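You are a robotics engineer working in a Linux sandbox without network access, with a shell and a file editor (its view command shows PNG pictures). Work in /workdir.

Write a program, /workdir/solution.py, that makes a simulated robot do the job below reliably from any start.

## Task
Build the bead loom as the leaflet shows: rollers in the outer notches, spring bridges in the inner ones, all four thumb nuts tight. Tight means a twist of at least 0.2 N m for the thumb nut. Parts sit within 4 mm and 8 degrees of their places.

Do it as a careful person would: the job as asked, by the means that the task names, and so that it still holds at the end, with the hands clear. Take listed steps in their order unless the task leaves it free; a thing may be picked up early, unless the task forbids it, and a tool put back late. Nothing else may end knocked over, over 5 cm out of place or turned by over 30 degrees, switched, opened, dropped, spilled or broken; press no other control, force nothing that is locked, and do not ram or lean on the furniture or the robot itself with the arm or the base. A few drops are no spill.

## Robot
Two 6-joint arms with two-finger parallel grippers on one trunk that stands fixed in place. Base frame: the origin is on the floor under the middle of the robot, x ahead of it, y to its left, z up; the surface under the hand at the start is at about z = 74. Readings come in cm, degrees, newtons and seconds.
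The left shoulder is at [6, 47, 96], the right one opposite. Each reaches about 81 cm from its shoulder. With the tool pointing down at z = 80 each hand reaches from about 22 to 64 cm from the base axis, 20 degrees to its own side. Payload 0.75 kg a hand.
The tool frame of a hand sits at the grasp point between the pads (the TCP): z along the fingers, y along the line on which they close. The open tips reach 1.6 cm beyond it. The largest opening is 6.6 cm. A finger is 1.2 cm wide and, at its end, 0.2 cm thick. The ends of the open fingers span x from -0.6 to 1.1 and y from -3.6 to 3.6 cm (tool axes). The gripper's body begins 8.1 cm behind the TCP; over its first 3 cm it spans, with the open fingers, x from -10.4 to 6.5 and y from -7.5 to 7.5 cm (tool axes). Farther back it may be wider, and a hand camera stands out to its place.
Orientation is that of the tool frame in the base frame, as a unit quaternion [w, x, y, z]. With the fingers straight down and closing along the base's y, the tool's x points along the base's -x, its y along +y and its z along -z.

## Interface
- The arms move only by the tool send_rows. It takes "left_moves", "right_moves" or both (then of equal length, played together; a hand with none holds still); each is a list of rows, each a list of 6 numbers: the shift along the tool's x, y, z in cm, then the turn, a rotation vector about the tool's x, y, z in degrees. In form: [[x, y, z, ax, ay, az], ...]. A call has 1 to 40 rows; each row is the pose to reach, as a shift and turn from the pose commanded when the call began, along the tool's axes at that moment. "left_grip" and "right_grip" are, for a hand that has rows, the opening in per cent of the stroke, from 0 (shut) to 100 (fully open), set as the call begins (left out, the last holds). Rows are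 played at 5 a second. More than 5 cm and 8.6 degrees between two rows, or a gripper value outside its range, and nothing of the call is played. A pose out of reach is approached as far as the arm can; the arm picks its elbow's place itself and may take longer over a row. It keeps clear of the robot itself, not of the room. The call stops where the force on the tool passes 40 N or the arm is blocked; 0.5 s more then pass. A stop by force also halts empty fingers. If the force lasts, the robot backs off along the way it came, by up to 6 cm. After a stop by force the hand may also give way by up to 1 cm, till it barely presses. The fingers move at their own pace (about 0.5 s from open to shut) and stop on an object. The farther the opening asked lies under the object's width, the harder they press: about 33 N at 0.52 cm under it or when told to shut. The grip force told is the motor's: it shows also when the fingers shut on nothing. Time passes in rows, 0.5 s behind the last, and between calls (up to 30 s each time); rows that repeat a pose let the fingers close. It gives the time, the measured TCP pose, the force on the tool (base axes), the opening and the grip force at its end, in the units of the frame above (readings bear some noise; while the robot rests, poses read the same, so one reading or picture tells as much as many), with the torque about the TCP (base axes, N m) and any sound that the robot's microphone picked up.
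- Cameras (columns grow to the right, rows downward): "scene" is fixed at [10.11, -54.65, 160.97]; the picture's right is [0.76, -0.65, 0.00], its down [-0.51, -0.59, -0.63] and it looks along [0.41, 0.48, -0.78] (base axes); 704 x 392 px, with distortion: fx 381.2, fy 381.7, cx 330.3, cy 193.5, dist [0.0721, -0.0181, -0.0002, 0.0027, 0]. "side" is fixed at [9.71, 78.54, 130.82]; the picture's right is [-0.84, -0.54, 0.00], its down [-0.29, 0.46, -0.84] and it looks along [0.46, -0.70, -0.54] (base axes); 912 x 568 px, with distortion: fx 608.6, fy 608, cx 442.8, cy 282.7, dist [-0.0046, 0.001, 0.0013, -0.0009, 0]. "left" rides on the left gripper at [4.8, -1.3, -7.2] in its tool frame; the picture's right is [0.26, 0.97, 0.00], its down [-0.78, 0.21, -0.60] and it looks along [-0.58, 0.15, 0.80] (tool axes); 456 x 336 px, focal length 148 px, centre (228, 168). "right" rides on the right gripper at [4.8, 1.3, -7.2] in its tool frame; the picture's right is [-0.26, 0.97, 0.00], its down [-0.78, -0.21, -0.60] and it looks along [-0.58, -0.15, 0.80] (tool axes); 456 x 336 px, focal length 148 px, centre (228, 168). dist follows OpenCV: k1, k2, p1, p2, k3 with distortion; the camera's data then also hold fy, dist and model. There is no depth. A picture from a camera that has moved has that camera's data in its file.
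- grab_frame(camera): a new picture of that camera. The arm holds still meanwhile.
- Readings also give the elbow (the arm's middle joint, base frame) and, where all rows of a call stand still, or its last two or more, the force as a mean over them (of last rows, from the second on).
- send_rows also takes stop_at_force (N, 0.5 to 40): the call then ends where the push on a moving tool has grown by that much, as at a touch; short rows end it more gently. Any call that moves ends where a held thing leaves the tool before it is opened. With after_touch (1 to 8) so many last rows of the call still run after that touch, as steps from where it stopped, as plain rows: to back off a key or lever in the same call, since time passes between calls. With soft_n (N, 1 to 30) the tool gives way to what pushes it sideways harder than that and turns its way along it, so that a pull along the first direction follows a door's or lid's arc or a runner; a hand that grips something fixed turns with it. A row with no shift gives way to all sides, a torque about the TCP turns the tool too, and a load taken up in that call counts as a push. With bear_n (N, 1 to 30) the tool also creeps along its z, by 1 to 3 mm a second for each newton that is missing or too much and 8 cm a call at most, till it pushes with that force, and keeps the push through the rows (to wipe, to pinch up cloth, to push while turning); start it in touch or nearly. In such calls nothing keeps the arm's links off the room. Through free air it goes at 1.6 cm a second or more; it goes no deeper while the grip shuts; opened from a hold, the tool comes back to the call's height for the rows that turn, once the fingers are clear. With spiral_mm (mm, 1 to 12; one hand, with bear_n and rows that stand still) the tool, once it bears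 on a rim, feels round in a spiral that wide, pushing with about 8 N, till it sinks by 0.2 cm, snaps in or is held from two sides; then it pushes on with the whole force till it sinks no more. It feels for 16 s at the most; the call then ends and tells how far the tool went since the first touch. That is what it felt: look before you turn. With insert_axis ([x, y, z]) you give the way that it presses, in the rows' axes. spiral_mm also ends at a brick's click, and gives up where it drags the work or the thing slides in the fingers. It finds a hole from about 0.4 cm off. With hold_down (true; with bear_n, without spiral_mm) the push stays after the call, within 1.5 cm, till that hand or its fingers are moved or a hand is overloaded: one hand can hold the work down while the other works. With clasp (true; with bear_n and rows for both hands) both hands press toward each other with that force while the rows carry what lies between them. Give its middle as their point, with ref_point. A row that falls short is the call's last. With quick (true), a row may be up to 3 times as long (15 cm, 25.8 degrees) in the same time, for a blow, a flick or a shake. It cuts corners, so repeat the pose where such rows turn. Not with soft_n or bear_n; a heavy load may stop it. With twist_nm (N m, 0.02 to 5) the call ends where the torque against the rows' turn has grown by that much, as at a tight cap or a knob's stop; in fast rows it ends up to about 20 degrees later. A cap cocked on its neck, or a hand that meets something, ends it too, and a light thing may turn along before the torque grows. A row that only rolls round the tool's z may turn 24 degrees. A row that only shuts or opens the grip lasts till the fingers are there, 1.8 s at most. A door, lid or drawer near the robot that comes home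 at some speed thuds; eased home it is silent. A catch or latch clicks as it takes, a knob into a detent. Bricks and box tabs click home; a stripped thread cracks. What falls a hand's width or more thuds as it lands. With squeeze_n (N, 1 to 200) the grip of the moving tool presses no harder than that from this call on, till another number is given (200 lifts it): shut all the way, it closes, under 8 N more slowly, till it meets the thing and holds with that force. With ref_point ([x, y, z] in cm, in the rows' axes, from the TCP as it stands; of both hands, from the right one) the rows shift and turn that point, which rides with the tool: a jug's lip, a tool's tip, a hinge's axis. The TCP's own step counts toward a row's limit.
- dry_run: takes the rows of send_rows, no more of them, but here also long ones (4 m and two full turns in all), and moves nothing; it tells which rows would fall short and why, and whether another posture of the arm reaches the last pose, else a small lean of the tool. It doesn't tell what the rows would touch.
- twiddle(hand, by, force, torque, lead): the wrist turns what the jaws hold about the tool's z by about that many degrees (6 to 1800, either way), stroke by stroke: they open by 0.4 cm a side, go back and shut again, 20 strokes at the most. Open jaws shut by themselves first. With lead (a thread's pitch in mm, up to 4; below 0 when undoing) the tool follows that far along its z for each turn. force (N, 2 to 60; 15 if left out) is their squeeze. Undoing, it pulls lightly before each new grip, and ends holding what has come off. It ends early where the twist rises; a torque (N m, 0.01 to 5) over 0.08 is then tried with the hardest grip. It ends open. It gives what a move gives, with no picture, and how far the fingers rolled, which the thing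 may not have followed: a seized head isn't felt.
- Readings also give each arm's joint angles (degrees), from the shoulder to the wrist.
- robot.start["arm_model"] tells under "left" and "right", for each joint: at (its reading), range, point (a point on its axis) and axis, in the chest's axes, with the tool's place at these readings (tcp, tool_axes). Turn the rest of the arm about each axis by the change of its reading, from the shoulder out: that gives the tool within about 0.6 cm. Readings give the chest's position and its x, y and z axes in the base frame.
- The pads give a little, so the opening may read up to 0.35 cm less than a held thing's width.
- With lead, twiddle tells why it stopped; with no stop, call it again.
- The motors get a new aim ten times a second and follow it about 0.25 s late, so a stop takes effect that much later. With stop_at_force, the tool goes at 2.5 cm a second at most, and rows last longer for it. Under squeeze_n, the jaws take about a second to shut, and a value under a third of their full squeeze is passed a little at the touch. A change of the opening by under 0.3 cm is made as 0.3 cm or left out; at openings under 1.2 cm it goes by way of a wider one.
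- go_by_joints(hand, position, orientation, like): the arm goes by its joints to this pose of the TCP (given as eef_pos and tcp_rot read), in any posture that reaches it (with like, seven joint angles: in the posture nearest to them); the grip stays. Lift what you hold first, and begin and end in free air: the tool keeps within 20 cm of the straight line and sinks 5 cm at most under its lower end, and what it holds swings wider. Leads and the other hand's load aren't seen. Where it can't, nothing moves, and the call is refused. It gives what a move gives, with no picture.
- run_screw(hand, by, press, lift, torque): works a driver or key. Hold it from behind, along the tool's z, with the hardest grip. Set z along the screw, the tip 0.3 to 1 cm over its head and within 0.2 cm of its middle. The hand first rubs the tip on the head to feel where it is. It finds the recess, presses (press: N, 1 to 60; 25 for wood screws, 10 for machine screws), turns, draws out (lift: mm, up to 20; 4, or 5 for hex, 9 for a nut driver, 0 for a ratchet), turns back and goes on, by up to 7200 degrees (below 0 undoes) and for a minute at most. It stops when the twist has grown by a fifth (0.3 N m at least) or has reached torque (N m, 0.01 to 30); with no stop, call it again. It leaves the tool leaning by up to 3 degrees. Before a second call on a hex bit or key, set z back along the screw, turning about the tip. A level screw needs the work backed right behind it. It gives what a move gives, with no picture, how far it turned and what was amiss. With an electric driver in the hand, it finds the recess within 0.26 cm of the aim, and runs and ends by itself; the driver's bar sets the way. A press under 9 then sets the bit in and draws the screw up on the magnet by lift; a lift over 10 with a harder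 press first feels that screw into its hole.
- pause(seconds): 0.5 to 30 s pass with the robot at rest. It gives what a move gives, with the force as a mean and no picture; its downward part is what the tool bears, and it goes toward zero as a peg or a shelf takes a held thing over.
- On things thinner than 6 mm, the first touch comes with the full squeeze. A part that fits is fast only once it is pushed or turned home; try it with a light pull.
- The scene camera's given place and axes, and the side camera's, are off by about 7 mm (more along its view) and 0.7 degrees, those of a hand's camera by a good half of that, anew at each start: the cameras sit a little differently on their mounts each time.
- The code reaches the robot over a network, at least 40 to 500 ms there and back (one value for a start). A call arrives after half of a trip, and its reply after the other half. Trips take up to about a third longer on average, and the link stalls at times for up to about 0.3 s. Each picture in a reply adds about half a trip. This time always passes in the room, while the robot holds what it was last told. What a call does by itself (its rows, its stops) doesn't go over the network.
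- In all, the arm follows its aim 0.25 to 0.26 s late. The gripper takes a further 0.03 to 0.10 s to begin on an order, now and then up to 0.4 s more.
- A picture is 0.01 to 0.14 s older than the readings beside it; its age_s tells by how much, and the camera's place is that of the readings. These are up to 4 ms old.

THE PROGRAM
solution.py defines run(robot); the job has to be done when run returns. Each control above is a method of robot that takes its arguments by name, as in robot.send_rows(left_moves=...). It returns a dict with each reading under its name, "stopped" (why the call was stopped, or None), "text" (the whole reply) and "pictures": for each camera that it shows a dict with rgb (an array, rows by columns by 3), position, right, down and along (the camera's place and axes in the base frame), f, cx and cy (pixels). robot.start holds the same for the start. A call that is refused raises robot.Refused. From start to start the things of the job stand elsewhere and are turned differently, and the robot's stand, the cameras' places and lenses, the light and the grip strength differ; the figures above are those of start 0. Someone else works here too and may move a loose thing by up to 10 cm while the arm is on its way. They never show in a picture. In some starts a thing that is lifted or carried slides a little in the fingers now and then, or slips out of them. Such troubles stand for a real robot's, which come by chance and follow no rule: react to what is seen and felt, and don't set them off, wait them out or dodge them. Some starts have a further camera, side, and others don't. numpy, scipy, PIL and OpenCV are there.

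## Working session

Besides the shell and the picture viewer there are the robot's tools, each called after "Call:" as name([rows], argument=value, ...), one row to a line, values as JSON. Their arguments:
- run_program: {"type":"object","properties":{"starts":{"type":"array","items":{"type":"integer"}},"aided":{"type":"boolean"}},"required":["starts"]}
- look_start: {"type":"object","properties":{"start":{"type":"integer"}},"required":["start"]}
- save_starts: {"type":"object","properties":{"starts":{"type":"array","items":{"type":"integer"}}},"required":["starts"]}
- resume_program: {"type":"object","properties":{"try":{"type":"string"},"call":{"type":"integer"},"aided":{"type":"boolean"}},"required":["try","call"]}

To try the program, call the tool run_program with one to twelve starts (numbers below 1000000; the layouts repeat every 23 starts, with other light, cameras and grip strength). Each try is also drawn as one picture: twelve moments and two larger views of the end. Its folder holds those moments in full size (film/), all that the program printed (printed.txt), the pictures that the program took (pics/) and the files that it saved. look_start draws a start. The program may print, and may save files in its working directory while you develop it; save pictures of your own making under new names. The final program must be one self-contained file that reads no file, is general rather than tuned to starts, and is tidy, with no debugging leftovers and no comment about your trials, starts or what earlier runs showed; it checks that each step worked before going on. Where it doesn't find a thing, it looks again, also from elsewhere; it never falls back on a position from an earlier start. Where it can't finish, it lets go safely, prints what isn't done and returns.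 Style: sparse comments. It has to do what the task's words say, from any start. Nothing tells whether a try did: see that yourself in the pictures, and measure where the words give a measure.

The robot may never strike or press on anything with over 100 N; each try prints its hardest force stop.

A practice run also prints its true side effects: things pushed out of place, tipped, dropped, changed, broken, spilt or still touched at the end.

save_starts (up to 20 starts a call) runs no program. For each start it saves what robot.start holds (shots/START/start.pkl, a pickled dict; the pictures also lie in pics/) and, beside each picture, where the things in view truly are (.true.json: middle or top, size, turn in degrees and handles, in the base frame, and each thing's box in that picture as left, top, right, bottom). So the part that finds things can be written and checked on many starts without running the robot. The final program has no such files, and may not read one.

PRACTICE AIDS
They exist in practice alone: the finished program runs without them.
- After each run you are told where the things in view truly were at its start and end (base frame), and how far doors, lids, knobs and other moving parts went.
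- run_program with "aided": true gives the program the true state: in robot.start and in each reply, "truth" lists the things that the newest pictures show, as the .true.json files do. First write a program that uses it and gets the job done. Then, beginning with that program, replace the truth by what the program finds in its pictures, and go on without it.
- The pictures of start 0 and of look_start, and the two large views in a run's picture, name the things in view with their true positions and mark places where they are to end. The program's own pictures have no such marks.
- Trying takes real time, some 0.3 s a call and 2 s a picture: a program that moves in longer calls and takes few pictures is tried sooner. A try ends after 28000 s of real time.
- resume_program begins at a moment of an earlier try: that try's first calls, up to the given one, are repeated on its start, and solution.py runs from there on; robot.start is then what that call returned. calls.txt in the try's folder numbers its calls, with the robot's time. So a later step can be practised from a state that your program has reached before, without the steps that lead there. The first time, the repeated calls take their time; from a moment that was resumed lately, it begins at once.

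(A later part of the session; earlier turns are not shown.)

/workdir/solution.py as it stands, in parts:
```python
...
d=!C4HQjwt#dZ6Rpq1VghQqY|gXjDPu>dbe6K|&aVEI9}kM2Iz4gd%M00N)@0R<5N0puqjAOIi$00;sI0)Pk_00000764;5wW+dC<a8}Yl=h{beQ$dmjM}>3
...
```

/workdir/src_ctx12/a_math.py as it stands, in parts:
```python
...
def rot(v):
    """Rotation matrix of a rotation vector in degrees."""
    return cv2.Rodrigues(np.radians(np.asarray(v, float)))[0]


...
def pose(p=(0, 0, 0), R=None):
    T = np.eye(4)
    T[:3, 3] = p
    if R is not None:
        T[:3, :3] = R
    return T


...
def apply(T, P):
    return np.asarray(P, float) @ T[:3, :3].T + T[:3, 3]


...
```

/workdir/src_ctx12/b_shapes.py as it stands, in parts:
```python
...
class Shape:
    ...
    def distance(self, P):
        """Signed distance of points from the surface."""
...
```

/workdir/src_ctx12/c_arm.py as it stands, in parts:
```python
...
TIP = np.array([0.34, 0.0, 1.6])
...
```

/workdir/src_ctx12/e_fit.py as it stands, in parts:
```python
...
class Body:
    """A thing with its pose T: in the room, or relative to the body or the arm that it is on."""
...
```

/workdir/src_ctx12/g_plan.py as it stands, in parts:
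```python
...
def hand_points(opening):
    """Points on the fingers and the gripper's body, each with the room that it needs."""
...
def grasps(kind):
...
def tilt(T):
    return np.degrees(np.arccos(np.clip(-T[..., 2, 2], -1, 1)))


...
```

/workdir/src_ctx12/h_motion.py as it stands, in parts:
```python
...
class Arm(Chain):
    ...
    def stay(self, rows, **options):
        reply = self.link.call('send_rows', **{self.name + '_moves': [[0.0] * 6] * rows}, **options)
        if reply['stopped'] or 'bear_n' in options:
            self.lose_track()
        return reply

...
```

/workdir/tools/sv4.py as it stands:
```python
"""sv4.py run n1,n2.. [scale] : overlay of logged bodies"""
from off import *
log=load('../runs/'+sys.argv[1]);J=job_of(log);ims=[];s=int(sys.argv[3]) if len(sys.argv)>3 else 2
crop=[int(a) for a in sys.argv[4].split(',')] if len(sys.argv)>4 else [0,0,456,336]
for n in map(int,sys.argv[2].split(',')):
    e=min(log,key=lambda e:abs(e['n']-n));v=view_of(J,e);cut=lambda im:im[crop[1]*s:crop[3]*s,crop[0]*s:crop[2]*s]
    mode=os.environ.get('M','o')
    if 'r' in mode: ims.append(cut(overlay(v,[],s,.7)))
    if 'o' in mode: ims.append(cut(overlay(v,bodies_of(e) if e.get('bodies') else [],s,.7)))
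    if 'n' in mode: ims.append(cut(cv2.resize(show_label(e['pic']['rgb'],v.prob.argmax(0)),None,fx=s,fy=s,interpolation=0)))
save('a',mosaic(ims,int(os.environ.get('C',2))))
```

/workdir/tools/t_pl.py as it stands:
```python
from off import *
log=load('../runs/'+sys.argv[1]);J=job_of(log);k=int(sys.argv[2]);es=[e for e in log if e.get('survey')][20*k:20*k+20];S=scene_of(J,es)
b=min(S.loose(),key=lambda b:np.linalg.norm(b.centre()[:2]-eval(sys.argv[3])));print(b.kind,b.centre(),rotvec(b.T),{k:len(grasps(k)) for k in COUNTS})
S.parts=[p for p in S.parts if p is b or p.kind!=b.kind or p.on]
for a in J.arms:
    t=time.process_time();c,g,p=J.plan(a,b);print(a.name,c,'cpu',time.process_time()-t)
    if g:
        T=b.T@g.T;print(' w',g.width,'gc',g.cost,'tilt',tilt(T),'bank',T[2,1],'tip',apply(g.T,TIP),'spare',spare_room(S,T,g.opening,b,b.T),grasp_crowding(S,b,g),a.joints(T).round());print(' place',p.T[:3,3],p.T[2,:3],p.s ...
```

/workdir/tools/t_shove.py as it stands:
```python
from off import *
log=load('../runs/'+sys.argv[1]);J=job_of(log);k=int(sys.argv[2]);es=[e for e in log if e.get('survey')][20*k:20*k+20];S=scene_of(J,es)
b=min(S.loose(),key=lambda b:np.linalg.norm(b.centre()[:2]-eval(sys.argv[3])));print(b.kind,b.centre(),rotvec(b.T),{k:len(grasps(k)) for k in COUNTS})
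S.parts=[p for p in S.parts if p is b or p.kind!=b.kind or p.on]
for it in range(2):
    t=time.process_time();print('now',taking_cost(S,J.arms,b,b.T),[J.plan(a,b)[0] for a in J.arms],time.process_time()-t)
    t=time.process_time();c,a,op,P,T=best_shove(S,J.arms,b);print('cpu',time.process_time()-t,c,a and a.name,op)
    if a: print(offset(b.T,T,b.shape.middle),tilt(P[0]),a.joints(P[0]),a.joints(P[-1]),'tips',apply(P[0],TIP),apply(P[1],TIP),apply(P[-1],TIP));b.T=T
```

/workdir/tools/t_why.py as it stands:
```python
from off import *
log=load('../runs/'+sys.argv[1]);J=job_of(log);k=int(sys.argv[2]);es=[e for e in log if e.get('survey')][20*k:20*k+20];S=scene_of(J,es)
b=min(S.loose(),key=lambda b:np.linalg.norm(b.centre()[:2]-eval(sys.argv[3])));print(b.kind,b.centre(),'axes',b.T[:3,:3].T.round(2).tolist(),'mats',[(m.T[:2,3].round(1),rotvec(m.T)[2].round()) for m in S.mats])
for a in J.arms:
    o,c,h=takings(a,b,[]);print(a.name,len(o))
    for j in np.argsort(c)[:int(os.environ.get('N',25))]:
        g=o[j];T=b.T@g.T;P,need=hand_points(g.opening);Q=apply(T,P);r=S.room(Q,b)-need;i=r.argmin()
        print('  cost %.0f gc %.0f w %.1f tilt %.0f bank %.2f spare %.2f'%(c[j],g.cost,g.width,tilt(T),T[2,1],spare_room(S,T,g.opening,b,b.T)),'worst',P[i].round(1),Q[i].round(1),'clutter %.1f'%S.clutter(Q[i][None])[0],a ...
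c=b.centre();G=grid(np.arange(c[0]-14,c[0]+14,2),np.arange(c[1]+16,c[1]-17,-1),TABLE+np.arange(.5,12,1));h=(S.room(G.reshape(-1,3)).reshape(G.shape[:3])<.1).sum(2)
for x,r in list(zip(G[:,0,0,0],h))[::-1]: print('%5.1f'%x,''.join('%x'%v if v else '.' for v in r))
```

View /workdir/view/a.png

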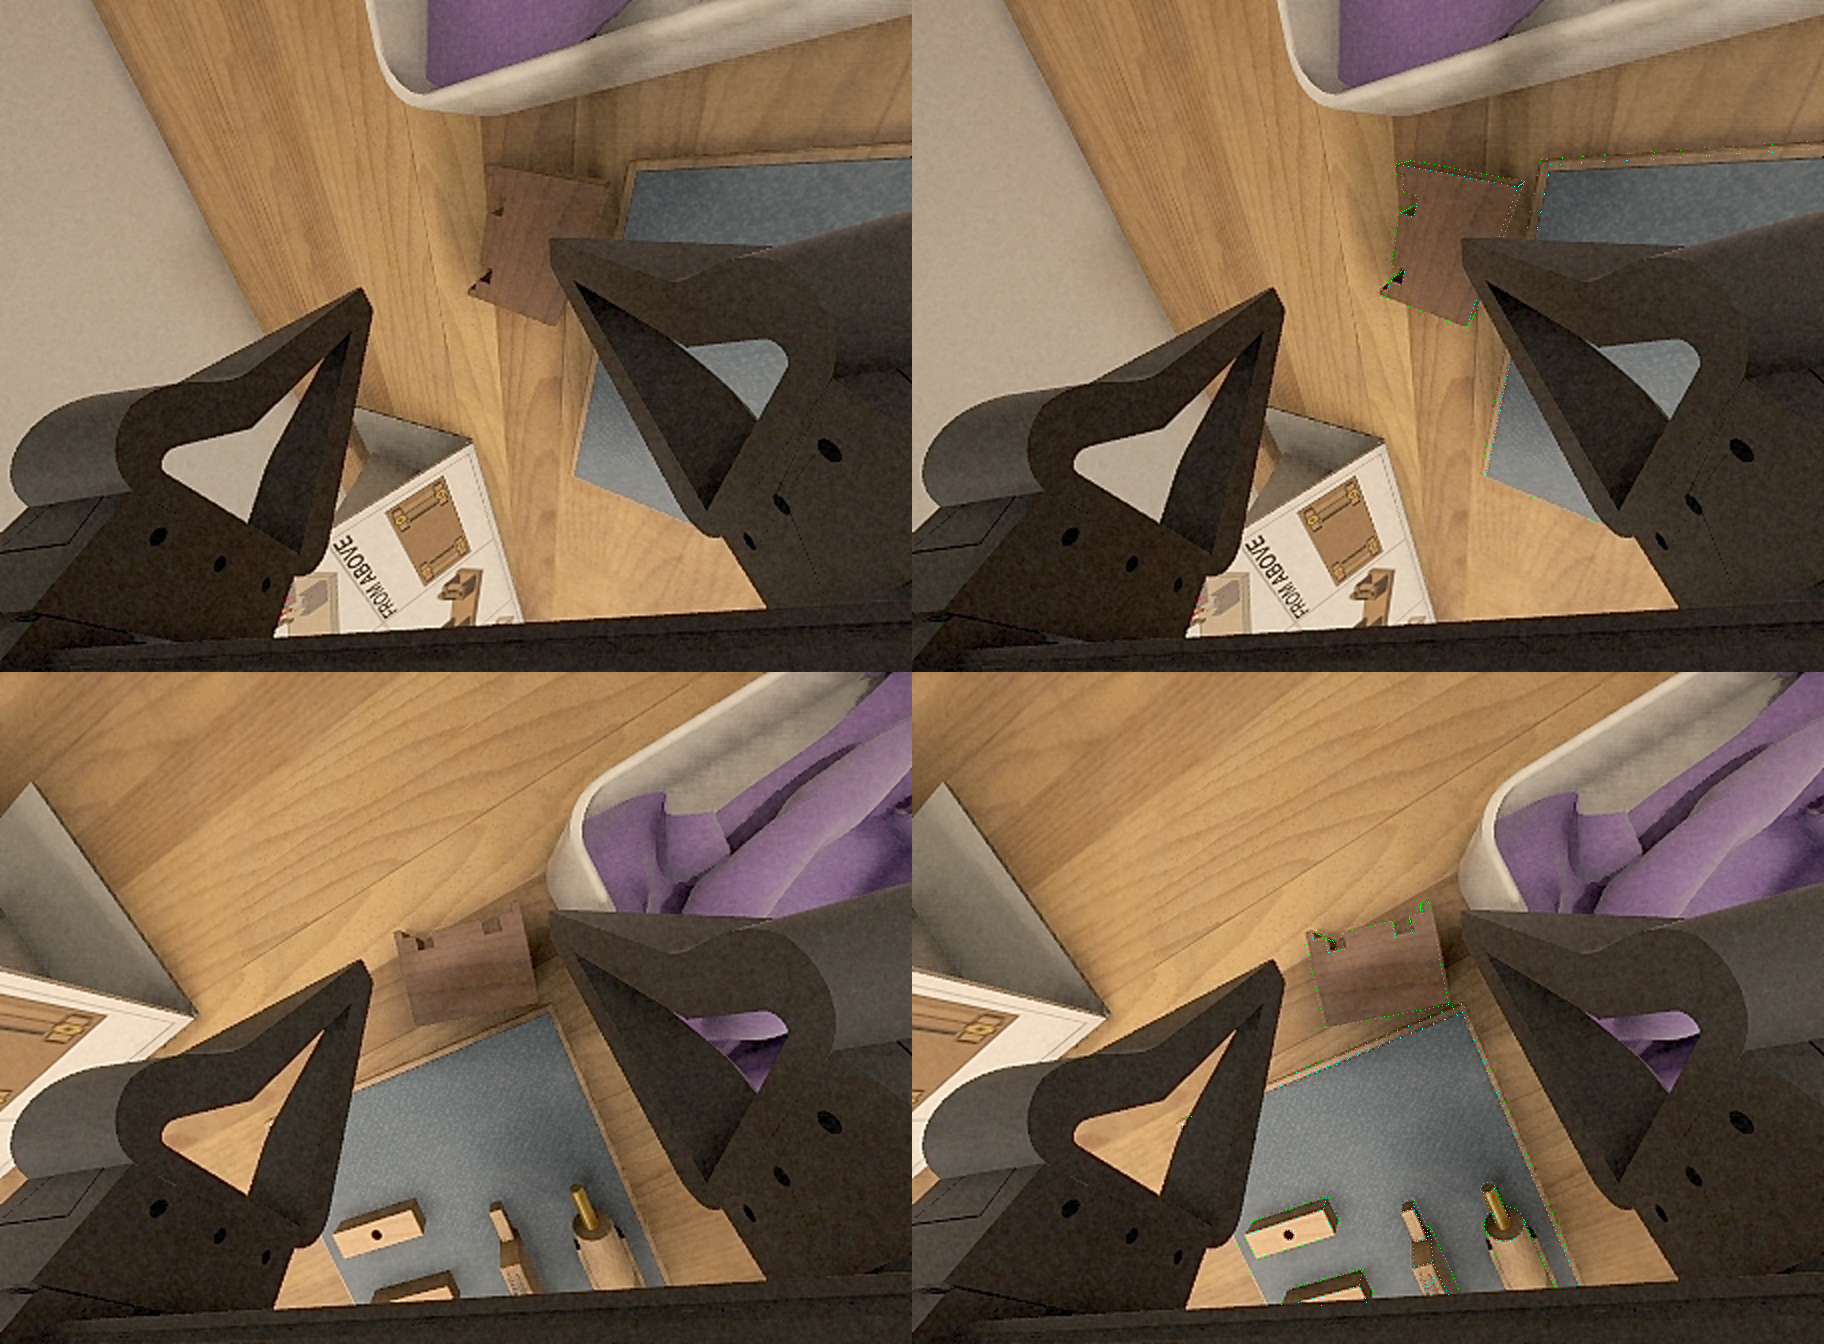

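```bash
cd /workdir/tools; python3 t_pl.py 035_start146 3 71,-31; N=140 python3 t_why.py 035_start146 3 71,-31 | grep "w 2.8" | sort -k12 -n -r | head -12;  N=140 python3 t_why.py 035_start146 3 71,-31 | grep "w 5.0" | sort -k12 -n -r | head -5; for r in ../runs/*start{8,31,54,77,100,123}; do echo == $r; [ -f $r/dev.txt ] && grep "take right cheek\|SHOVE\|TROUBLE\|set_down\|HANDOVER\|SEATED cheek\|closed at" $r/dev.txt | cut -c1-150 | head -14; done
```

```text
cheek [ 71.53 -31.7   74.84] [75.27 59.   58.33] {'cheek': 4044, 'roller': 1350, 'bridge': 2496, 'bar': 3132, 'nut': 4104}
left inf cpu 0.006755012000000171
right inf cpu 0.8991158670000003
  cost 37 gc 20 w 2.8 tilt 40 bank -0.01 spare -0.33 worst [ 1.5 -7.5 -8.1] [ 65.2 -37.8  81.7] clutter 0.8 [ 18. -13.  34. -34.  38.  54.]
  cost 37 gc 20 w 2.8 tilt 40 bank -0.01 spare -0.33 worst [ 1.5 -7.5 -8.1] [ 65.  -37.7  81.7] clutter 0.8 [ 18. -13.  36. -35.  38.  55.]
  cost 37 gc 20 w 2.8 tilt 40 bank -0.01 spare -0.34 worst [ 1.5 -7.5 -8.1] [ 64.8 -37.7  81.7] clutter 0.9 [ 19. -14.  37. -35.  38.  55.]
  cost 37 gc 20 w 2.8 tilt 40 bank -0.01 spare -0.37 worst [ 1.5 -7.5 -8.1] [ 65.2 -37.8  81.5] clutter 0.7 [ 18. -13.  34. -34.  38.  54.]
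  cost 41 gc 20 w 2.8 tilt 30 bank 0.01 spare -0.39 worst [-1.5  7.5 -8.1] [ 65.5 -37.8  82.5] clutter 1.0 [  17.   -8.   21.  -19.   53. -140.]
  cost 41 gc 20 w 2.8 tilt 30 bank 0.01 spare -0.39 worst [-1.5  7.5 -8.1] [ 65.5 -37.8  82.3] clutter 1.0 [  17.   -8.   21.  -20.   53. -140.]
  cost 44 gc 20 w 2.8 tilt 50 bank -0.01 spare -0.44 worst [ 0.  -7.5 -8.1] [ 65.1 -37.8  81.5] clutter 0.7 [ 20. -15.  46. -61.  30.  81.]
  cost 39 gc 20 w 2.8 tilt 40 bank 0.01 spare -0.45 worst [-10.4  -3.   -8.1] [ 60.6 -25.8  75.5] clutter 12.7 [  19.  -14.   37.  -36.   37. -124.]
  cost 39 gc 20 w 2.8 tilt 40 bank 0.01 spare -0.45 worst [-10.4  -3.   -8.1] [ 60.4 -25.8  75.5] clutter 12.7 [  19.  -14.   38.  -36.   37. -124.]
  cost 39 gc 20 w 2.8 tilt 40 bank 0.01 spare -0.45 worst [-10.4  -3.   -8.1] [ 60.2 -25.7  75.5] clutter 12.8 [  19.  -15.   39.  -37.   37. -123.]
  cost 39 gc 20 w 2.8 tilt 40 bank 0.01 spare -0.52 worst [-10.4  -3.   -8.1] [ 60.6 -25.8  75.3] clutter 12.7 [  19.  -13.   37.  -36.   37. -124.]
  cost 44 gc 20 w 2.8 tilt 50 bank -0.01 spare -0.53 worst [  3.    7.5 -11. ] [ 64.8 -22.2  80.8] clutter 15.5 [ 20. -15.  45. -61.  30.  81.]
  cost 35 gc 17 w 5.0 tilt 32 bank -0.18 spare -2.68 worst [ 6.5 -3.  -7. ] [ 70.1 -40.8  79.9] clutter -2.0 [  7. -10.  25.  27.  55. -77.]
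  cost 35 gc 18 w 5.0 tilt 23 bank 0.19 spare -2.85 worst [-10.4  -3.   -8.1] [ 63.1 -43.7  79.8] clutter -2.2 [  8.  -9.  20.  15.  61. 110.]
  cost 35 gc 17 w 5.0 tilt 32 bank -0.18 spare -3.11 worst [ 6.5 -3.  -7. ] [ 70.1 -40.9  79.3] clutter -2.4 [  7. -10.  25.  27.  54. -78.]
  cost 34 gc 17 w 5.0 tilt 32 bank -0.18 spare -3.19 worst [ 6.5  0.  -7. ] [ 67.1 -41.   79.4] clutter -2.5 [  6. -12.  29.  28.  54. -80.]
  cost 35 gc 17 w 5.0 tilt 23 bank 0.19 spare -3.40 worst [-10.4  -3.   -8.1] [ 63.1 -43.7  79.3] clutter -2.7 [  8.  -8.  20.  15.  60. 109.]
== ../runs/006_start8
== ../runs/015_start8
== ../runs/*start31
== ../runs/016_start54
[188 399s] SEATED cheek [10.   4.8] truth (array([-0.02, -0.08, -0.05]), -1.0, 0)
[192 410s] take right cheek tilt 17 cost 12.0 w 1.8 q [ 24. -17.  29.   4.  61. 116.]
[216 444s] SEATED cheek [-10.    4.8] truth (array([ 0.01,  0.1 , -0.05]), -1.0, 0)
[246 493s] SEATED cheek [10.  -4.8] truth (array([-0.03,  0.  , -0.05]), -1.0, 0)
[246 493s] TROUBLE there is no way to take a cheek
[291 568s] TROUBLE there is no way to take a cheek
[333 658s] TROUBLE there is no way to take a cheek
[375 747s] TROUBLE there is no way to take a cheek
[417 838s] TROUBLE there is no way to take a cheek
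[459 928s] TROUBLE there is no way to take a cheek
[501 1019s] TROUBLE there is no way to take a cheek
[543 1111s] TROUBLE there is no way to take a cheek
== ../runs/017_start77
[253 520s] SEATED cheek [10.   4.8] truth (array([-0.  , -0.05, -0.05]), 0.0, 0)
[260 534s] take right cheek tilt 16 cost 12 w 1.8 q [ 24. -16.  27.   4.  63. 116.]
[286 572s] SEATED cheek [-10.    4.8] truth (array([ 0.03,  0.12, -0.05]), -1.0, 0)
[320 629s] SEATED cheek [10.  -4.8] truth (array([-0.03, -0.12, -0.05]), 0.0, 0)
[332 667s] SHOVE True cheek [  1.49  -1.06   0.16  -0.    -0.   -48.04]
[337 685s] SHOVE False cheek [0. 0. 0. 0. 0. 0.]
[337 685s] TROUBLE there is no way to take the cheek
[393 831s] SHOVE True cheek [  1.07   0.49   0.05  -0.    -0.   -23.64]
[405 875s] SHOVE True cheek [  2.29   0.13   0.14   0.     0.   -47.34]
[415 903s] SHOVE True cheek [  0.51  -1.59   0.24   0.    -0.   -17.77]
[415 903s] TROUBLE there is no way to take a cheek
[475 1046s] SHOVE True cheek [  0.36  -1.63   0.02   0.     0.   -17.78]
[475 1046s] TROUBLE there is no way to take a cheek
[526 1155s] SHOVE False cheek [0. 0. 0. 0. 0. 0.]
== ../runs/018_start100
[109 230s] take right cheek tilt 16 cost 12 w 1.8 q [ 24. -15.  26.   3.  64. 117.]
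[140 274s] SEATED cheek [-10.    4.8] truth (array([ 0.05, -0.14, -0.05]), 0.0, 0)
[173 328s] SEATED cheek [10.   4.8] truth (array([ 0.02,  0.04, -0.05]), 0.0, 0)
[205 382s] SEATED cheek [10.  -4.8] truth (array([ 0.06, -0.01, -0.05]), -1.0, 0)
[218 420s] SHOVE True cheek [  2.04  -1.74   0.09  -0.    -0.   -59.63]
[230 456s] SHOVE True cheek [  2.25   0.56   0.3   -0.    -0.   -15.34]
[230 456s] TROUBLE there is no way to take a cheek
[276 534s] TROUBLE there is no way to take a cheek
[318 628s] TROUBLE there is no way to take a cheek
[360 720s] TROUBLE there is no way to take a cheek
[402 809s] TROUBLE there is no way to take a cheek
[444 903s] TROUBLE there is no way to take a cheek
[486 991s] TROUBLE there is no way to take a cheek
[528 1080s] TROUBLE there is no way to take a cheek
== ../runs/022_start123
[109 236s] take right cheek tilt 16 cost 12 w 1.8 q [ 24. -15.  26.   3.  64. 117.]
[133 273s] SEATED cheek [-10.    4.8] truth (array([-0.06,  0.01, -0.05]), 0.0, 0)
[164 328s] SEATED cheek [10.   4.8] truth (array([-0.  , -0.09, -0.05]), 0.0, 0)
[196 395s] SEATED cheek [10.  -4.8] truth (array([-0.03, -0.12, -0.05]), 0.0, 0)
[212 467s] SHOVE True cheek [  2.15  -3.14   0.24  -0.    -0.   -89.48]
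[222 504s] SHOVE True cheek [ 2.5  -0.14  0.2   0.    0.   -0.  ]
[233 547s] SHOVE True cheek [  1.61  -0.44   0.12   0.    -0.   -28.15]
[233 547s] TROUBLE there is no way to take a cheek
[278 631s] TROUBLE there is no way to take a cheek
[320 730s] TROUBLE there is no way to take a cheek
[362 827s] TROUBLE there is no way to take a cheek
[404 925s] TROUBLE there is no way to take a cheek
[446 1023s] TROUBLE there is no way to take a cheek
[488 1122s] TROUBLE there is no way to take a cheek
== ../runs/025_start123
```

```bash
cd /workdir/tools; cat hist.py | head -20; python3 hist.py ../runs/022_start123 cheek | tail -12; python3 hist.py ../runs/018_start100 cheek | tail -8; python3 hist.py ../runs/035_start146 cheek | tail -14; ls ../runs/025_start123; cat ../runs/025_start123/printed.txt | head; grep -l "w 2.8" ../runs/*/dev.txt
```

```text
"""hist.py run [kind]: changes of true poses of things that are not in the hand"""
from off import *
log=load('../runs/'+sys.argv[1]);last={}
for e in log:
    if not e.get('truth'): continue
    cnt=collections.Counter();c=e['cam'];s=e['state'];tip=np.array(s[c+'_eef_pos'])
    for t in e['truth']:
        k=(t['name'],cnt[t['name']]);cnt[t['name']]+=1
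        if len(sys.argv)>2 and sys.argv[2] not in t['name']: continue
        held=np.linalg.norm(tip-t['centre'])<5 and s[c+'_opening']<6
        if not held and (k not in last or np.linalg.norm(np.subtract(t['centre'],last[k]))>.6):
            print(e['n'],k,t['centre'],'yaw',t['yaw'],'tilt',t['tilt']);last[k]=t['centre']
4 ('loom cheek', 0) [65.7, 39.8, 76.7] yaw -90.0 tilt 0
4 ('loom cheek', 1) [71.8, 39.0, 76.7] yaw -111.0 tilt 0
4 ('loom cheek', 2) [63.7, -20.6, 77.5] yaw -94.0 tilt 0
4 ('loom cheek', 3) [70.4, -33.1, 74.9] yaw -105.0 tilt 90
131 ('loom cheek', 2) [30.9, -8.6, 78.2] yaw 86.0 tilt 0
162 ('loom cheek', 1) [32.4, 11.4, 78.2] yaw 86.0 tilt 0
194 ('loom cheek', 0) [42.0, 10.7, 78.2] yaw 86.0 tilt 0
214 ('loom cheek', 3) [73.3, -37.2, 74.9] yaw 176.0 tilt 90
224 ('loom cheek', 3) [75.8, -37.4, 74.9] yaw 175.0 tilt 90
238 ('loom cheek', 3) [78.7, -38.0, 74.9] yaw 158.0 tilt 90
4 ('loom cheek', 1) [71.8, 39.1, 76.7] yaw -111.0 tilt 0
4 ('loom cheek', 2) [63.7, -20.6, 77.5] yaw -94.0 tilt 0
4 ('loom cheek', 3) [70.4, -33.1, 74.9] yaw -105.0 tilt 90
138 ('loom cheek', 2) [31.5, -7.8, 78.2] yaw 82.0 tilt 0
171 ('loom cheek', 1) [34.1, 12.0, 78.2] yaw 82.0 tilt 0
203 ('loom cheek', 0) [43.5, 10.8, 78.2] yaw 82.0 tilt 0
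220 ('loom cheek', 3) [74.4, -35.5, 74.9] yaw -159.0 tilt 90
236 ('loom cheek', 3) [76.2, -35.2, 74.9] yaw -165.0 tilt 90
4 ('loom cheek', 0) [65.7, 39.8, 76.7] yaw -90.0 tilt 0
4 ('loom cheek', 1) [71.8, 39.0, 76.7] yaw -111.0 tilt 0
4 ('loom cheek', 2) [63.7, -20.6, 77.5] yaw -94.0 tilt 0
4 ('loom cheek', 3) [70.4, -33.1, 74.9] yaw -105.0 tilt 90
232 ('loom cheek', 0) [65.2, 38.0, 76.7] yaw -84.0 tilt 0
257 ('loom cheek', 0) [34.1, 12.2, 78.2] yaw -98.0 tilt 0
294 ('loom cheek', 2) [31.4, -7.7, 78.2] yaw 82.0 tilt 0
325 ('loom cheek', 1) [43.5, 10.9, 78.2] yaw 83.0 tilt 0
344 ('loom cheek', 3) [72.5, -33.7, 74.9] yaw -107.0 tilt 90
357 ('loom cheek', 3) [75.0, -34.6, 74.9] yaw -108.0 tilt 90
367 ('loom cheek', 3) [76.6, -34.7, 74.9] yaw -87.0 tilt 90
378 ('loom cheek', 3) [78.0, -34.9, 74.9] yaw -87.0 tilt 90
pics
../runs/035_start144/dev.txtcat: ../runs/025_start123/printed.txt: No such file or directory
```

```bash
cd /workdir/tools; grep -n -B3 -A14 "w 2.8" ../runs/035_start144/dev.txt | cut -c1-200 | head -50; python3 t_shove.py 035_start146 3 71,-31
```

```text
48-[201 359s] SEATED cheek [-10.   -4.8] truth (array([ 0.  ,  0.02, -0.05]), -1.0, 0)
49-[201 359s] checkpoint
50-[206 371s] inspect cheek [68.52 29.6  74.83] up [-0.01  1.   -0.  ] moved [0.14 0.3 ] fix [-0.09 -0.06  0.02 -0.04  0.04 -0.05]
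51:[206 371s] take left cheek tilt 30 cost 20 w 2.84 q [-17. -18.  40.   9.  39. -19.]
52-[213 381s]    LAG left 2.7 2.4 cmd [-17. -22.  40.  10.  39. -21.] now [-17. -20.  39.   9.  39. -21.] sag [ 0.2 -1.1 -0.   1.3 -0.3 -0.4]
53-[214 381s]   held [ 0.04  0.02  0.08 -0.37  0.52 -0.58] support [111. 136.] fill 0.93 open 2.68
54-[214 381s] HANDOVER [42. -6. 91.] q [-47. -37.  55. -65.  41.  84.] [ 27. -57.  93.  78.  52. -26.] gap -0.5
55-[228 412s]   held [ 0.03 -0.02 -0.07 -0.37 -0.75  0.12] support [160. 220.] fill 0.98 open 1.76
56-[228 412s] set_down [38.   -2.5  75.95] [0. 0. 1.] tilt 1
57-[234 425s]    LAG right 3.3 3.4 cmd [ 57. -34.  45.  -4.  75. -65.] now [ 56. -32.  47.  -4.  75. -66.] sag [ 1.5 -1.  -1.4  0.3  0.2  0.5]
58-[234 425s] checkpoint
59-[235 426s]    LAG right 3.3 3.1 cmd [ 57. -35.  44.  -4.  77. -65.] now [ 56. -33.  46.  -4.  76. -66.] sag [ 1.5 -1.  -1.7  0.3  0.5  0.6]
60-[241 440s] inspect cheek [37.97 -2.36 78.78] up [-0.01  0.01  1.  ] moved [  0.17 179.65] fix [ 0.07 -0.07  0.08 -0.28 -0.09 -0.03]
61-[241 440s] take left cheek tilt 10 cost 0 w 1.8 q [-57. -27.  46.   0.  62.   2.]
62-[248 448s]   held [-0.06  0.02  0.11  0.21 -0.35  0.07] support [181. 218.] fill 0.98 open 1.74
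63-[250 451s]     misfit [ 0.03  0.01  8.95 -0.14 -0.03  0.14] F [2.3, -2.9, 0.5]
64-[254 457s]     misfit [-0.06 -0.02  6.86  0.09  0.06  0.01] F [-0.5, 0.6, 1.3]
65-[256 461s]     misfit [ 0.05  0.13  0.31  0.3  -0.22 -0.02] F [-2.5, 3.8, 7.5]
cheek [ 71.53 -31.7   74.84] [75.27 59.   58.33] {'cheek': 4044, 'roller': 1350, 'bridge': 2496, 'bar': 3132, 'nut': 4104}
now 129.5329614538975 [inf, inf] 0.7355079730000003
cpu 7.5815347619999995 154.1425010941352 right 0
[ 2.62  0.59 -0.    0.    0.   59.66] 40.0000000000683 [ 23.13 -21.59  52.74 -48.59  44.96 146.87] [ 19.16  -7.98  24.46 -39.02  53.09 129.94] tips [ 67.52 -32.85  75.1 ] [ 68.1 -33.   75.1] [ 73.54 -34.73  75.1 ]
now 74.1937609859429 [inf, np.float64(127.56539896920349)] 0.6113575749999995
cpu 7.012660227 82.06948829347287 right 0
[ 1.4  -0.92 -0.   -0.    0.   28.15] 30.000000000099238 [ 21.19 -14.95  35.77 -23.95  46.8  -10.64] [ 17.57 -13.7   33.21 -21.77  46.69 -15.64] tips [ 69.89 -29.24  74.46] [ 70.32 -29.66  74.46] [ 71.48 -32.55  74.46]
```

```bash
cd /workdir/tools; cat > t_notch.py <<'E'
from off import *
b=Body('cheek',pose([60,0,74.9],rot(X*90)))
for g in grasps('cheek'):
    T=b.T@g.T
    if abs(g.width-2.84)<.01 and tilt(T)<55 and abs(T[2,1])<.05:
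        P,need=hand_points(g.opening);d=b.shape.distance(apply(g.T,P));o=d+.15-need;i=o.argmin()
        print('tilt %.0f'%tilt(T),'lean',g.T[2,2].round(2),'xup',T[2,0].round(2),'cost',round(g.cost,1),'tip',apply(g.T,TIP).round(2),'own %.2f'%o[i],'d %.2f'%d.min(),P[i].round(2),apply(g.T,P[i]).round(2))
E
python3 t_notch.py | awk '$4>0.1'
```

```text
tilt 50 lean 0.77 xup 0.77 cost 20 tip [ 0.  -0.1  4.8] own -0.93 d -0.89 [-0.6  -1.84  0.3 ] [1.84 0.01 3.2 ]
tilt 50 lean 0.77 xup 0.77 cost 20 tip [ 0.  -0.1  5. ] own -0.76 d -0.72 [-0.6  -1.84  0.3 ] [1.84 0.01 3.4 ]
tilt 50 lean 0.77 xup 0.77 cost 20 tip [ 0.  -0.1  5.2] own -0.75 d -0.66 [-0.82 -1.9  -0.3 ] [1.9  0.24 3.  ]
tilt 50 lean 0.77 xup 0.77 cost 20 tip [0.  0.1 4.8] own -0.73 d -0.69 [-0.6  -1.84  0.3 ] [1.84 0.21 3.2 ]
tilt 50 lean 0.77 xup 0.77 cost 20 tip [0.  0.1 5. ] own -0.73 d -0.69 [-0.6  -1.84  0.3 ] [1.84 0.21 3.4 ]
tilt 50 lean 0.77 xup 0.77 cost 20 tip [0.  0.1 5.2] own -0.56 d -0.52 [-0.6  -1.84  0.3 ] [1.84 0.21 3.6 ]
tilt 50 lean 0.77 xup -0.77 cost 20 tip [ 0.  -0.1  4.8] own -0.78 d -0.74 [ 1.09 -1.84  0.3 ] [-1.84  0.16  3.32]
tilt 50 lean 0.77 xup -0.77 cost 20 tip [ 0.  -0.1  5. ] own -0.64 d -0.60 [ 1.09 -1.84  0.3 ] [-1.84  0.16  3.52]
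tilt 50 lean 0.77 xup -0.77 cost 20 tip [ 0.  -0.1  5.2] own -0.53 d -0.45 [ 1.22 -1.9  -0.3 ] [-1.9   0.45  3.18]
tilt 50 lean 0.77 xup -0.77 cost 20 tip [0.  0.1 4.8] own -0.58 d -0.54 [ 1.09 -1.84  0.3 ] [-1.84  0.36  3.32]
tilt 50 lean 0.77 xup -0.77 cost 20 tip [0.  0.1 5. ] own -0.58 d -0.54 [ 1.09 -1.84  0.3 ] [-1.84  0.36  3.52]
tilt 50 lean 0.77 xup -0.77 cost 20 tip [0.  0.1 5.2] own -0.44 d -0.40 [ 1.09 -1.84  0.3 ] [-1.84  0.36  3.72]
tilt 40 lean 0.64 xup 0.64 cost 20 tip [ 0.  -0.1  4.8] own -0.65 d -0.61 [-0.6  -1.84  0.3 ] [1.84 0.29 3.24]
tilt 40 lean 0.64 xup 0.64 cost 20 tip [ 0.  -0.1  5. ] own -0.65 d -0.61 [-0.6  -1.84  0.3 ] [1.84 0.29 3.44]
tilt 40 lean 0.64 xup 0.64 cost 20 tip [ 0.  -0.1  5.2] own -0.52 d -0.48 [-0.6  -1.84  0.3 ] [1.84 0.29 3.64]
tilt 40 lean 0.64 xup 0.64 cost 20 tip [0.  0.1 4.8] own -0.45 d -0.42 [-0.6  -1.84  0.3 ] [1.84 0.49 3.24]
tilt 40 lean 0.64 xup 0.64 cost 20 tip [0.  0.1 5. ] own -0.45 d -0.41 [-0.6  -1.84  0.3 ] [1.84 0.49 3.44]
tilt 40 lean 0.64 xup 0.64 cost 20 tip [0.  0.1 5.2] own -0.45 d -0.41 [-0.6  -1.84  0.3 ] [1.84 0.49 3.64]
tilt 40 lean 0.64 xup -0.64 cost 20 tip [ 0.  -0.1  4.8] own -0.53 d -0.49 [ 1.09 -1.84  0.3 ] [-1.84  0.41  3.39]
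tilt 40 lean 0.64 xup -0.64 cost 20 tip [ 0.  -0.1  5. ] own -0.53 d -0.49 [ 1.09 -1.84  0.3 ] [-1.84  0.41  3.59]
tilt 40 lean 0.64 xup -0.64 cost 20 tip [ 0.  -0.1  5.2] own -0.37 d -0.33 [ 1.09 -1.84  0.3 ] [-1.84  0.41  3.79]
tilt 40 lean 0.64 xup -0.64 cost 20 tip [0.  0.1 4.8] own -0.34 d -0.33 [ 0.99 -1.8   0.8 ] [-1.8   0.29  3.79]
tilt 40 lean 0.64 xup -0.64 cost 20 tip [0.  0.1 5. ] own -0.33 d -0.29 [ 1.09 -1.84  0.3 ] [-1.84  0.61  3.59]
tilt 40 lean 0.64 xup -0.64 cost 20 tip [0.  0.1 5.2] own -0.33 d -0.29 [ 1.09 -1.84  0.3 ] [-1.84  0.61  3.79]
tilt 30 lean 0.5 xup 0.5 cost 20 tip [ 0.  -0.1  4.8] own -0.39 d -0.39 [-0.43 -1.8   0.8 ] [1.8  0.21 3.73]
tilt 30 lean 0.5 xup 0.5 cost 20 tip [ 0.  -0.1  5. ] own -0.39 d -0.35 [-0.6  -1.84  0.3 ] [1.84 0.55 3.53]
tilt 30 lean 0.5 xup 0.5 cost 20 tip [ 0.  -0.1  5.2] own -0.39 d -0.35 [-0.6  -1.84  0.3 ] [1.84 0.55 3.73]
tilt 30 lean 0.5 xup 0.5 cost 20 tip [0.  0.1 4.8] own -0.39 d -0.39 [-0.43 -1.8   0.8 ] [1.8  0.41 3.73]
tilt 30 lean 0.5 xup 0.5 cost 20 tip [0.  0.1 5. ] own -0.19 d -0.19 [-0.43 -1.8   0.8 ] [1.8  0.41 3.93]
tilt 30 lean 0.5 xup 0.5 cost 20 tip [0.  0.1 5.2] own -0.19 d -0.15 [-0.6  -1.84  0.3 ] [1.84 0.75 3.73]
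tilt 30 lean 0.5 xup -0.5 cost 20 tip [ 0.  -0.1  4.8] own -0.29 d -0.28 [ 1.09 -1.84  0.3 ] [-1.84  0.65  3.5 ]
tilt 30 lean 0.5 xup -0.5 cost 20 tip [ 0.  -0.1  5. ] own -0.29 d -0.25 [ 1.09 -1.84  0.3 ] [-1.84  0.65  3.7 ]
tilt 30 lean 0.5 xup -0.5 cost 20 tip [ 0.  -0.1  5.2] own -0.26 d -0.22 [ 1.09 -1.84  0.3 ] [-1.84  0.65  3.9 ]
tilt 30 lean 0.5 xup -0.5 cost 20 tip [0.  0.1 4.8] own -0.29 d -0.28 [ 0.99 -1.8   0.8 ] [-1.8   0.47  3.84]
tilt 30 lean 0.5 xup -0.5 cost 20 tip [0.  0.1 5. ] own -0.09 d -0.08 [ 1.09 -1.84  0.3 ] [-1.84  0.85  3.7 ]
tilt 30 lean 0.5 xup -0.5 cost 20 tip [0.  0.1 5.2] own -0.09 d -0.05 [ 1.09 -1.84  0.3 ] [-1.84  0.85  3.9 ]
tilt 20 lean 0.34 xup 0.34 cost 20 tip [ 0.  -0.1  4.8] own -0.32 d -0.32 [-0.43 -1.8   0.8 ] [1.8  0.39 3.8 ]
tilt 20 lean 0.34 xup 0.34 cost 20 tip [ 0.  -0.1  5. ] own -0.14 d -0.12 [-0.6  -1.84  0.3 ] [1.84 0.8  3.67]
tilt 20 lean 0.34 xup 0.34 cost 20 tip [ 0.  -0.1  5.2] own -0.14 d -0.10 [-0.6  -1.84  0.3 ] [1.84 0.8  3.87]
tilt 20 lean 0.34 xup 0.34 cost 20 tip [0.  0.1 4.8] own -0.32 d -0.31 [-0.43 -1.8   0.8 ] [1.8  0.59 3.8 ]
tilt 20 lean 0.34 xup 0.34 cost 20 tip [0.  0.1 5. ] own -0.12 d -0.12 [-0.43 -1.8   0.8 ] [1.8  0.59 4.  ]
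tilt 20 lean 0.34 xup 0.34 cost 20 tip [0.  0.1 5.2] own 0.06 d 0.08 [-0.6  -1.84  0.3 ] [1.84 1.   3.87]
tilt 20 lean 0.34 xup -0.34 cost 20 tip [ 0.  -0.1  4.8] own -0.21 d -0.21 [ 0.99 -1.8   0.8 ] [-1.8   0.43  3.91]
tilt 20 lean 0.34 xup -0.34 cost 20 tip [ 0.  -0.1  5. ] own -0.08 d -0.04 [ 1.09 -1.84  0.3 ] [-1.84  0.86  3.85]
tilt 20 lean 0.34 xup -0.34 cost 20 tip [ 0.  -0.1  5.2] own -0.08 d -0.04 [ 1.09 -1.84  0.3 ] [-1.84  0.86  4.05]
tilt 20 lean 0.34 xup -0.34 cost 20 tip [0.  0.1 4.8] own -0.21 d -0.21 [ 0.99 -1.8   0.8 ] [-1.8   0.63  3.91]
tilt 20 lean 0.34 xup -0.34 cost 20 tip [0.  0.1 5. ] own -0.01 d -0.01 [ 0.99 -2.08  0.8 ] [-2.08  0.63  4.11]
tilt 20 lean 0.34 xup -0.34 cost 20 tip [0.  0.1 5.2] own 0.12 d 0.16 [ 1.09 -1.84  0.3 ] [-1.84  1.06  4.05]
tilt 10 lean 0.17 xup 0.17 cost 20 tip [ 0.  -0.1  4.8] own -0.22 d -0.22 [-0.43 -1.8   0.8 ] [1.8  0.55 3.9 ]
tilt 10 lean 0.17 xup 0.17 cost 20 tip [ 0.  -0.1  5. ] own -0.02 d -0.02 [-0.43 -1.8   0.8 ] [1.8  0.55 4.1 ]
tilt 10 lean 0.17 xup 0.17 cost 20 tip [0.  0.1 4.8] own -0.15 d -0.15 [-0.43 -1.8   0.8 ] [1.8  0.75 3.9 ]
tilt 10 lean 0.17 xup 0.17 cost 20 tip [0.  0.1 5. ] own -0.02 d -0.02 [-0.43 -1.8   0.8 ] [1.8  0.75 4.1 ]
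tilt 10 lean 0.17 xup -0.17 cost 20 tip [ 0.  -0.1  4.8] own -0.11 d -0.10 [ 0.99 -1.8   0.8 ] [-1.8   0.57  4.02]
tilt 10 lean 0.17 xup -0.17 cost 20 tip [ 0.  -0.1  5. ] own 0.09 d 0.10 [ 0.99 -1.8   0.8 ] [-1.8   0.57  4.22]
tilt 10 lean 0.17 xup -0.17 cost 20 tip [0.  0.1 4.8] own -0.11 d -0.10 [ 0.99 -1.8   0.8 ] [-1.8   0.77  4.02]
tilt 10 lean 0.17 xup -0.17 cost 20 tip [0.  0.1 5. ] own 0.09 d 0.10 [ 0.99 -1.8   0.8 ] [-1.8   0.77  4.22]
```

```bash
cd /workdir; sed -n '109,119p;166,174p' runs/035_start146/calls.txt | cut -c1-260; grep -h "left the tool" runs/0{16,17,18,22,35}_*/dev.txt | grep -v TROUBLE | wc -l; for f in runs/0{16,17,18,22,35}_*/dev.txt; do grep -H -B40 "> .*left the tool" $f | grep "take \|left the tool\|survey\|SEATED\|NUT\|misfit" | grep -B1 "> .*left the tool" | grep -v "^--" | cut -c6-125 | sed 's/dev.txt//; s/send_rows//; s/stopped in//; s/the held thing.*//' | paste - - | cut -c1-200; done
```

```text
109 199.3 s send_rows
110 200.3 s send_rows
111 201.5 s send_rows
112 202.3 s send_rows
113 204.3 s send_rows
114 205.2 s send_rows
115 206.2 s send_rows
116 208.4 s send_rows
117 210.6 s send_rows
118 211.5 s send_rows
119 215.5 s send_rows
166 301.5 s send_rows
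167 302.6 s send_rows
168 303.4 s send_rows
169 305.3 s send_rows
170 306.3 s send_rows
171 307.3 s send_rows
172 309.3 s send_rows
173 311.5 s send_rows
174 312.5 s send_rows
50
016_start53/-[44 88s] survey 14 base [53.74 -7.26 -3.52] stretch 73.5 front 30.0 [[53.7, -6.9, 177.0]] [ 0.1  0. 	016_start53/:[55 140s]   >  {} |  row 16 (right hand): 
016_start53/-[317 723s] take right roller tilt 0 cost 0.0 w 2.2 q [ -2. -48.  95.   0.  44.  -5.]	016_start53/:[326 736s]   >  {} |  row 4 (right hand): 
016_start54/-[44 75s] survey 16 base [48.3   8.51  9.19] stretch 68.1 front 30.0 [[47.9, 7.5, 8.0]] [-0.1  0.  -0	016_start54/:[55 129s]   >  {} |  row 34 (left hand): 
016_start55/-[360 576s] take left bar tilt 10 cost 0.0 w 1.8 q [-35. -40.  78.  10.  57.  47.]	016_start55/:[367 585s]   >  {} |  row 2 (left hand): 
016_start57/-[367 642s] take right bar tilt 10 cost 0.0 w 1.8 q [ 30. -28.  56. -10.  66. -60.]	016_start57/:[375 652s]   >  {} | heard: thud /  row 6 (right hand): 
016_start58/-[474 891s] take right bar tilt 10 cost 0.0 w 1.8 q [ 20. -32.  64.  11.  53. -69.]	016_start58/:[481 901s]   >  {} |  row 2 (right hand): 
016_start59/-[704 1260s] take right nut tilt 20 cost 0.0 w 2.54 q [ 10. -45.  93. -25.  51. -56.]	016_start59/:[712 1282s]   >  {} | heard: thud /  row 21 (right hand): 
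016_start68/-[44 74s] survey 13 base [43.97 -4.54 -9.07] stretch 67.4 front 25.0 [[43.9, -4.2, -9.0]] [-2.4  0.8 	016_start68/:[55 128s]   >  {} |  row 37 (right hand): 
017_start76/-[44 79s] survey 16 base [53.77 -7.24 -3.48] stretch 73.5 front 30.0 [[53.7, -6.9, 177.0]] [-0.   0.1	017_start76/:[55 126s]   >  {} |  row 21 (right hand): 
017_start77/-[44 76s] survey 16 base [48.35  8.49  9.1 ] stretch 68.2 front 30.0 [[47.9, 7.5, 8.0]] [-0.1 -0.  -0	017_start77/:[55 122s]   >  {} |  row 12 (left hand): 
017_start77/-[103 203s] survey 16 base [46.18  5.64 19.05] stretch 67.4 front 30.0 [[45.7, 4.8, 18.0]] [-0.1  0. 	017_start77/:[114 247s]   >  {} |  row 9 (left hand): 
017_start79/-[108 226s] take right cheek tilt 1 cost 0 w 1.8 q [ 14. -33.  59.   1.  64. -36.]	017_start79/:[115 235s]   >  {} |  row 1 (right hand): 
018_start103/-[44 75s] survey 16 base [54.03  8.88 83.67] stretch 69.5 front 26.0 [[53.2, 10.1, 85.0]] [ 0.3 -0. 	018_start103/:[55 117s]   >  {} |  row 5 (left hand): 
018_start103/-[103 198s] survey 16 base [52.68  8.05 83.49] stretch 68.0 front 26.0 [[51.9, 9.2, 84.0]] [ 0.3 -0.	018_start103/:[114 238s]   >  {} |  row 7 (left hand): 
018_start103/-[162 319s] survey 16 base [49.76  6.47 81.03] stretch 64.3 front 26.0 [[49.0, 7.6, 82.0]] [ 0.4 -0.	018_start103/:[173 360s]   >  {} |  row 4 (left hand): 
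018_start103/-[221 439s] survey 16 base [48.54  5.91 79.76] stretch 62.9 front 26.0 [[47.8, 7.0, 81.0]] [ 0.3  0.	018_start103/:[232 479s]   >  {} |  row 6 (left hand): 
018_start103/-[280 559s] survey 16 base [46.56  5.3  78.72] stretch 60.8 front 26.0 [[45.8, 6.3, 80.0]] [ 0.4  0.	018_start103/:[291 602s]   >  {} |  row 9 (left hand): 
018_start103/-[930 1654s] take left nut tilt 0 cost 0 w 2.54 q [ -4. -51. 101.   0.  40.  -5.]	018_start103/:[940 1670s]   >  {} |  row 1 (left hand): 
018_start103/-[1047 1889s] take left nut tilt 0 cost 0 w 2.54 q [-31. -32.  62.  -0.  59.  -1.]	018_start103/:[1054 1901s]   >  {} |  row 5 (left hand): 
018_start103/-[1162 2113s] take left nut tilt 0 cost 0 w 2.54 q [-32. -26.  50.   0.  65.  -2.]	018_start103/:[1173 2129s]   >  {} |  row 4 (left hand): 
018_start95/-[246 446s] take left roller tilt 1 cost 6 w 2.2 q [-28. -46.  89.  -0.  47. -19.]	018_start95/:[254 456s]   >  {} |  row 5 (left hand): 
018_start99/-[44 88s] survey 16 base [53.84 -7.37 -3.58] stretch 73.5 front 29.0 [[53.7, -6.9, 177.0]] [ 0.   0.4	018_start99/:[55 139s]   >  {} |  row 23 (right hand): 
022_start116/-[44 91s] survey 16 base [48.74  4.93 19.52] stretch 69.7 front 25.0 [[48.4, 4.8, -161.0]] [-0.   0.	022_start116/:[55 141s]   >  {} |  row 11 (left hand): 
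022_start116/-[103 239s] survey 16 base [45.73  5.62 31.27] stretch 65.6 front 25.0 [[45.4, 5.4, -149.0]] [-0.1  	022_start116/:[114 281s]   >  {} |  row 8 (left hand): 
022_start116/-[356 812s] take left roller tilt 0 cost 0 w 2.2 q [ 19. -49.  99.   0.  41.  44.]	022_start116/:[361 821s]   >  {} |  row 2 (left hand): 
022_start120/-[137 281s] take left cheek tilt 0 cost 0 w 1.8 q [-24. -23.  39.  -0.  74.  64.]	022_start120/:[147 292s]   >  {} |  row 1 (left hand): 
022_start126/-[44 72s] survey 16 base [54.03  8.81 83.6 ] stretch 69.5 front 26.0 [[53.2, 10.1, 85.0]] [ 0.2  0. 	022_start126/:[55 116s]   >  {} |  row 12 (left hand): 
022_start126/-[290 531s] take left roller tilt 1 cost 0 w 2.2 q [  8. -65. 131.  -1.  24. -65.]	022_start126/:[298 541s]   >  {} | heard: thud /  row 8 (left hand): 
022_start126/-[656 1142s] take left nut tilt 0 cost 0 w 2.54 q [ -4. -52. 102.  -0.  40. -94.]	022_start126/:[666 1158s]   >  {} |  row 24 (left hand): 
022_start126/-[714 1253s] take left nut tilt 1 cost 0 w 2.54 q [-14. -44.  86.  -1.  47. -59.]	022_start126/:[722 1266s]   >  {} | heard: thud /  row 17 (left hand): 
022_start126/-[770 1363s] take left nut tilt 1 cost 0 w 2.54 q [-28. -35.  68.  -0.  56. -43.]	022_start126/:[777 1375s]   >  {} | heard: thud /  row 15 (left hand): 
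022_start126/-[994 1772s] NUT [-10.   -4.8] True [0.03, 0.03, 0.03, 0.01, 0.01, 0.01, 0.22, 0.27, 0.21, 0.19, 0.1	022_start126/:[1005 1794s]   >  {} |  row 7 (right hand): 
022_start126/-[1053 1871s] survey 16 base [28.89 -7.17 90.42] stretch 53.0 front 25.0 [[28.6, -6.8, 91.0]] [ 0.5 	022_start126/:[1064 1905s]   >  {} |  row 5 (right hand): 
022_start126/-[1112 1983s] survey 16 base [28.86 -7.32 90.85] stretch 53.0 front 25.0 [[28.6, -7.0, 91.0]] [ 0.5 	022_start126/:[1123 2018s]   >  {} |  row 5 (right hand): 
022_start126/-[1171 2095s] survey 16 base [28.79 -7.52 91.66] stretch 53.0 front 25.0 [[28.5, -7.1, 92.0]] [ 0.5 	022_start126/:[1182 2129s]   >  {} |  row 5 (right hand): 
022_start126/-[1306 2345s] take left nut tilt 1 cost 0 w 2.54 q [-30. -31.  61.  -1.  60. -45.]	022_start126/:[1313 2358s]   >  {} | heard: thud /  row 17 (left hand): 
022_start126/-[1361 2457s] take left nut tilt 1 cost 0 w 2.54 q [-39. -20.  38.  -1.  71. -39.]	022_start126/:[1370 2471s]   >  {} | heard: thud /  row 15 (left hand): 
022_start132/-[44 77s] survey 16 base [51.51 -4.27 33.26] stretch 72.4 front 30.0 [[51.4, -4.6, 33.0]] [ 0.   0.2	022_start132/:[55 125s]   >  {} |  row 22 (left hand): 
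022_start132/-[226 462s] take left cheek tilt 12 cost 0 w 1.8 q [ -19.  -14.   23.  -11.   77. -107.]	022_start132/:[233 472s]   >  {} |  row 7 (left hand): 
022_start132/-[345 688s] take right roller tilt 0 cost 0 w 2.2 q [ 12. -54. 107.  -0.  37.  22.]	022_start132/:[353 702s]   >  {} |  row 21 (right hand): 
022_start136/-[554 954s] SEATED nut [-10.   -4.8] truth (array([-0.02,  0.12,  0.  ]), 13.0, 0)	022_start136/:[662 1129s]   >  {} |  row 4 (right hand): 
035_start145/-[44 74s] survey 16 base [53.82 -7.33 -3.67] stretch 73.5 front 29.0 [[53.7, -6.9, 177.0]] [ 0.1  0.	035_start145/:[55 104s]   >  {} |  row 17 (right hand): 
035_start145/-[1057 1840s] take left nut tilt 20 cost 0 w 2.54 q [-40. -11.  25.  -3.  57.   6.]	035_start145/:[1065 1849s]   >  {} |  row 1 (left hand): 
035_start146/-[108 198s] take left cheek tilt 0 cost 0 w 1.8 q [ -5. -13.  22.   0.  82. -97.]	035_start146/:[116 208s]   >  {} |  row 5 (left hand): 
035_start146/-[165 300s] take left cheek tilt 0 cost 0 w 1.8 q [ -6. -14.  24.  -0.  80.  83.]	035_start146/:[172 309s]   >  {} |  row 5 (left hand): 
035_start149/-[44 72s] survey 16 base [54.07  8.92 83.63] stretch 69.6 front 26.0 [[53.2, 10.1, 85.0]] [ 0.4  0.1	035_start149/:[55 102s]   >  {} |  row 10 (left hand): 
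035_start151/-[44 76s] survey 16 base [42.48 -4.9   4.29] stretch 66.1 front 25.0 [[43.0, -4.4, 5.0]] [ 0.2  0.3 	035_start151/:[55 107s]   >  {} |  row 11 (left hand): 
035_start151/-[104 191s] survey 16 base [40.75 -6.32 25.79] stretch 62.1 front 25.0 [[41.3, -6.0, 26.0]] [ 0.4 -0	035_start151/:[115 224s]   >  {} |  row 26 (right hand): 
035_start151/-[164 309s] survey 16 base [34.63 -5.94 71.77] stretch 58.6 front 25.0 [[35.2, -5.5, 72.0]] [ 0.3  0	035_start151/:[175 341s]   >  {} |  row 11 (left hand): 
035_start160/-[380 730s] take right roller tilt 9 cost 0 w 2.2 q [-14. -54. 108.  12.  41.  51.]	035_start160/:[388 740s]   >  {} | heard: thud /  row 9 (right hand): 
```

```bash
cd /workdir/tools; M=o python3 sv4.py 035_start146 106,108,165,234 2 2>&1 | tail -3
```

```text
(no output)
```

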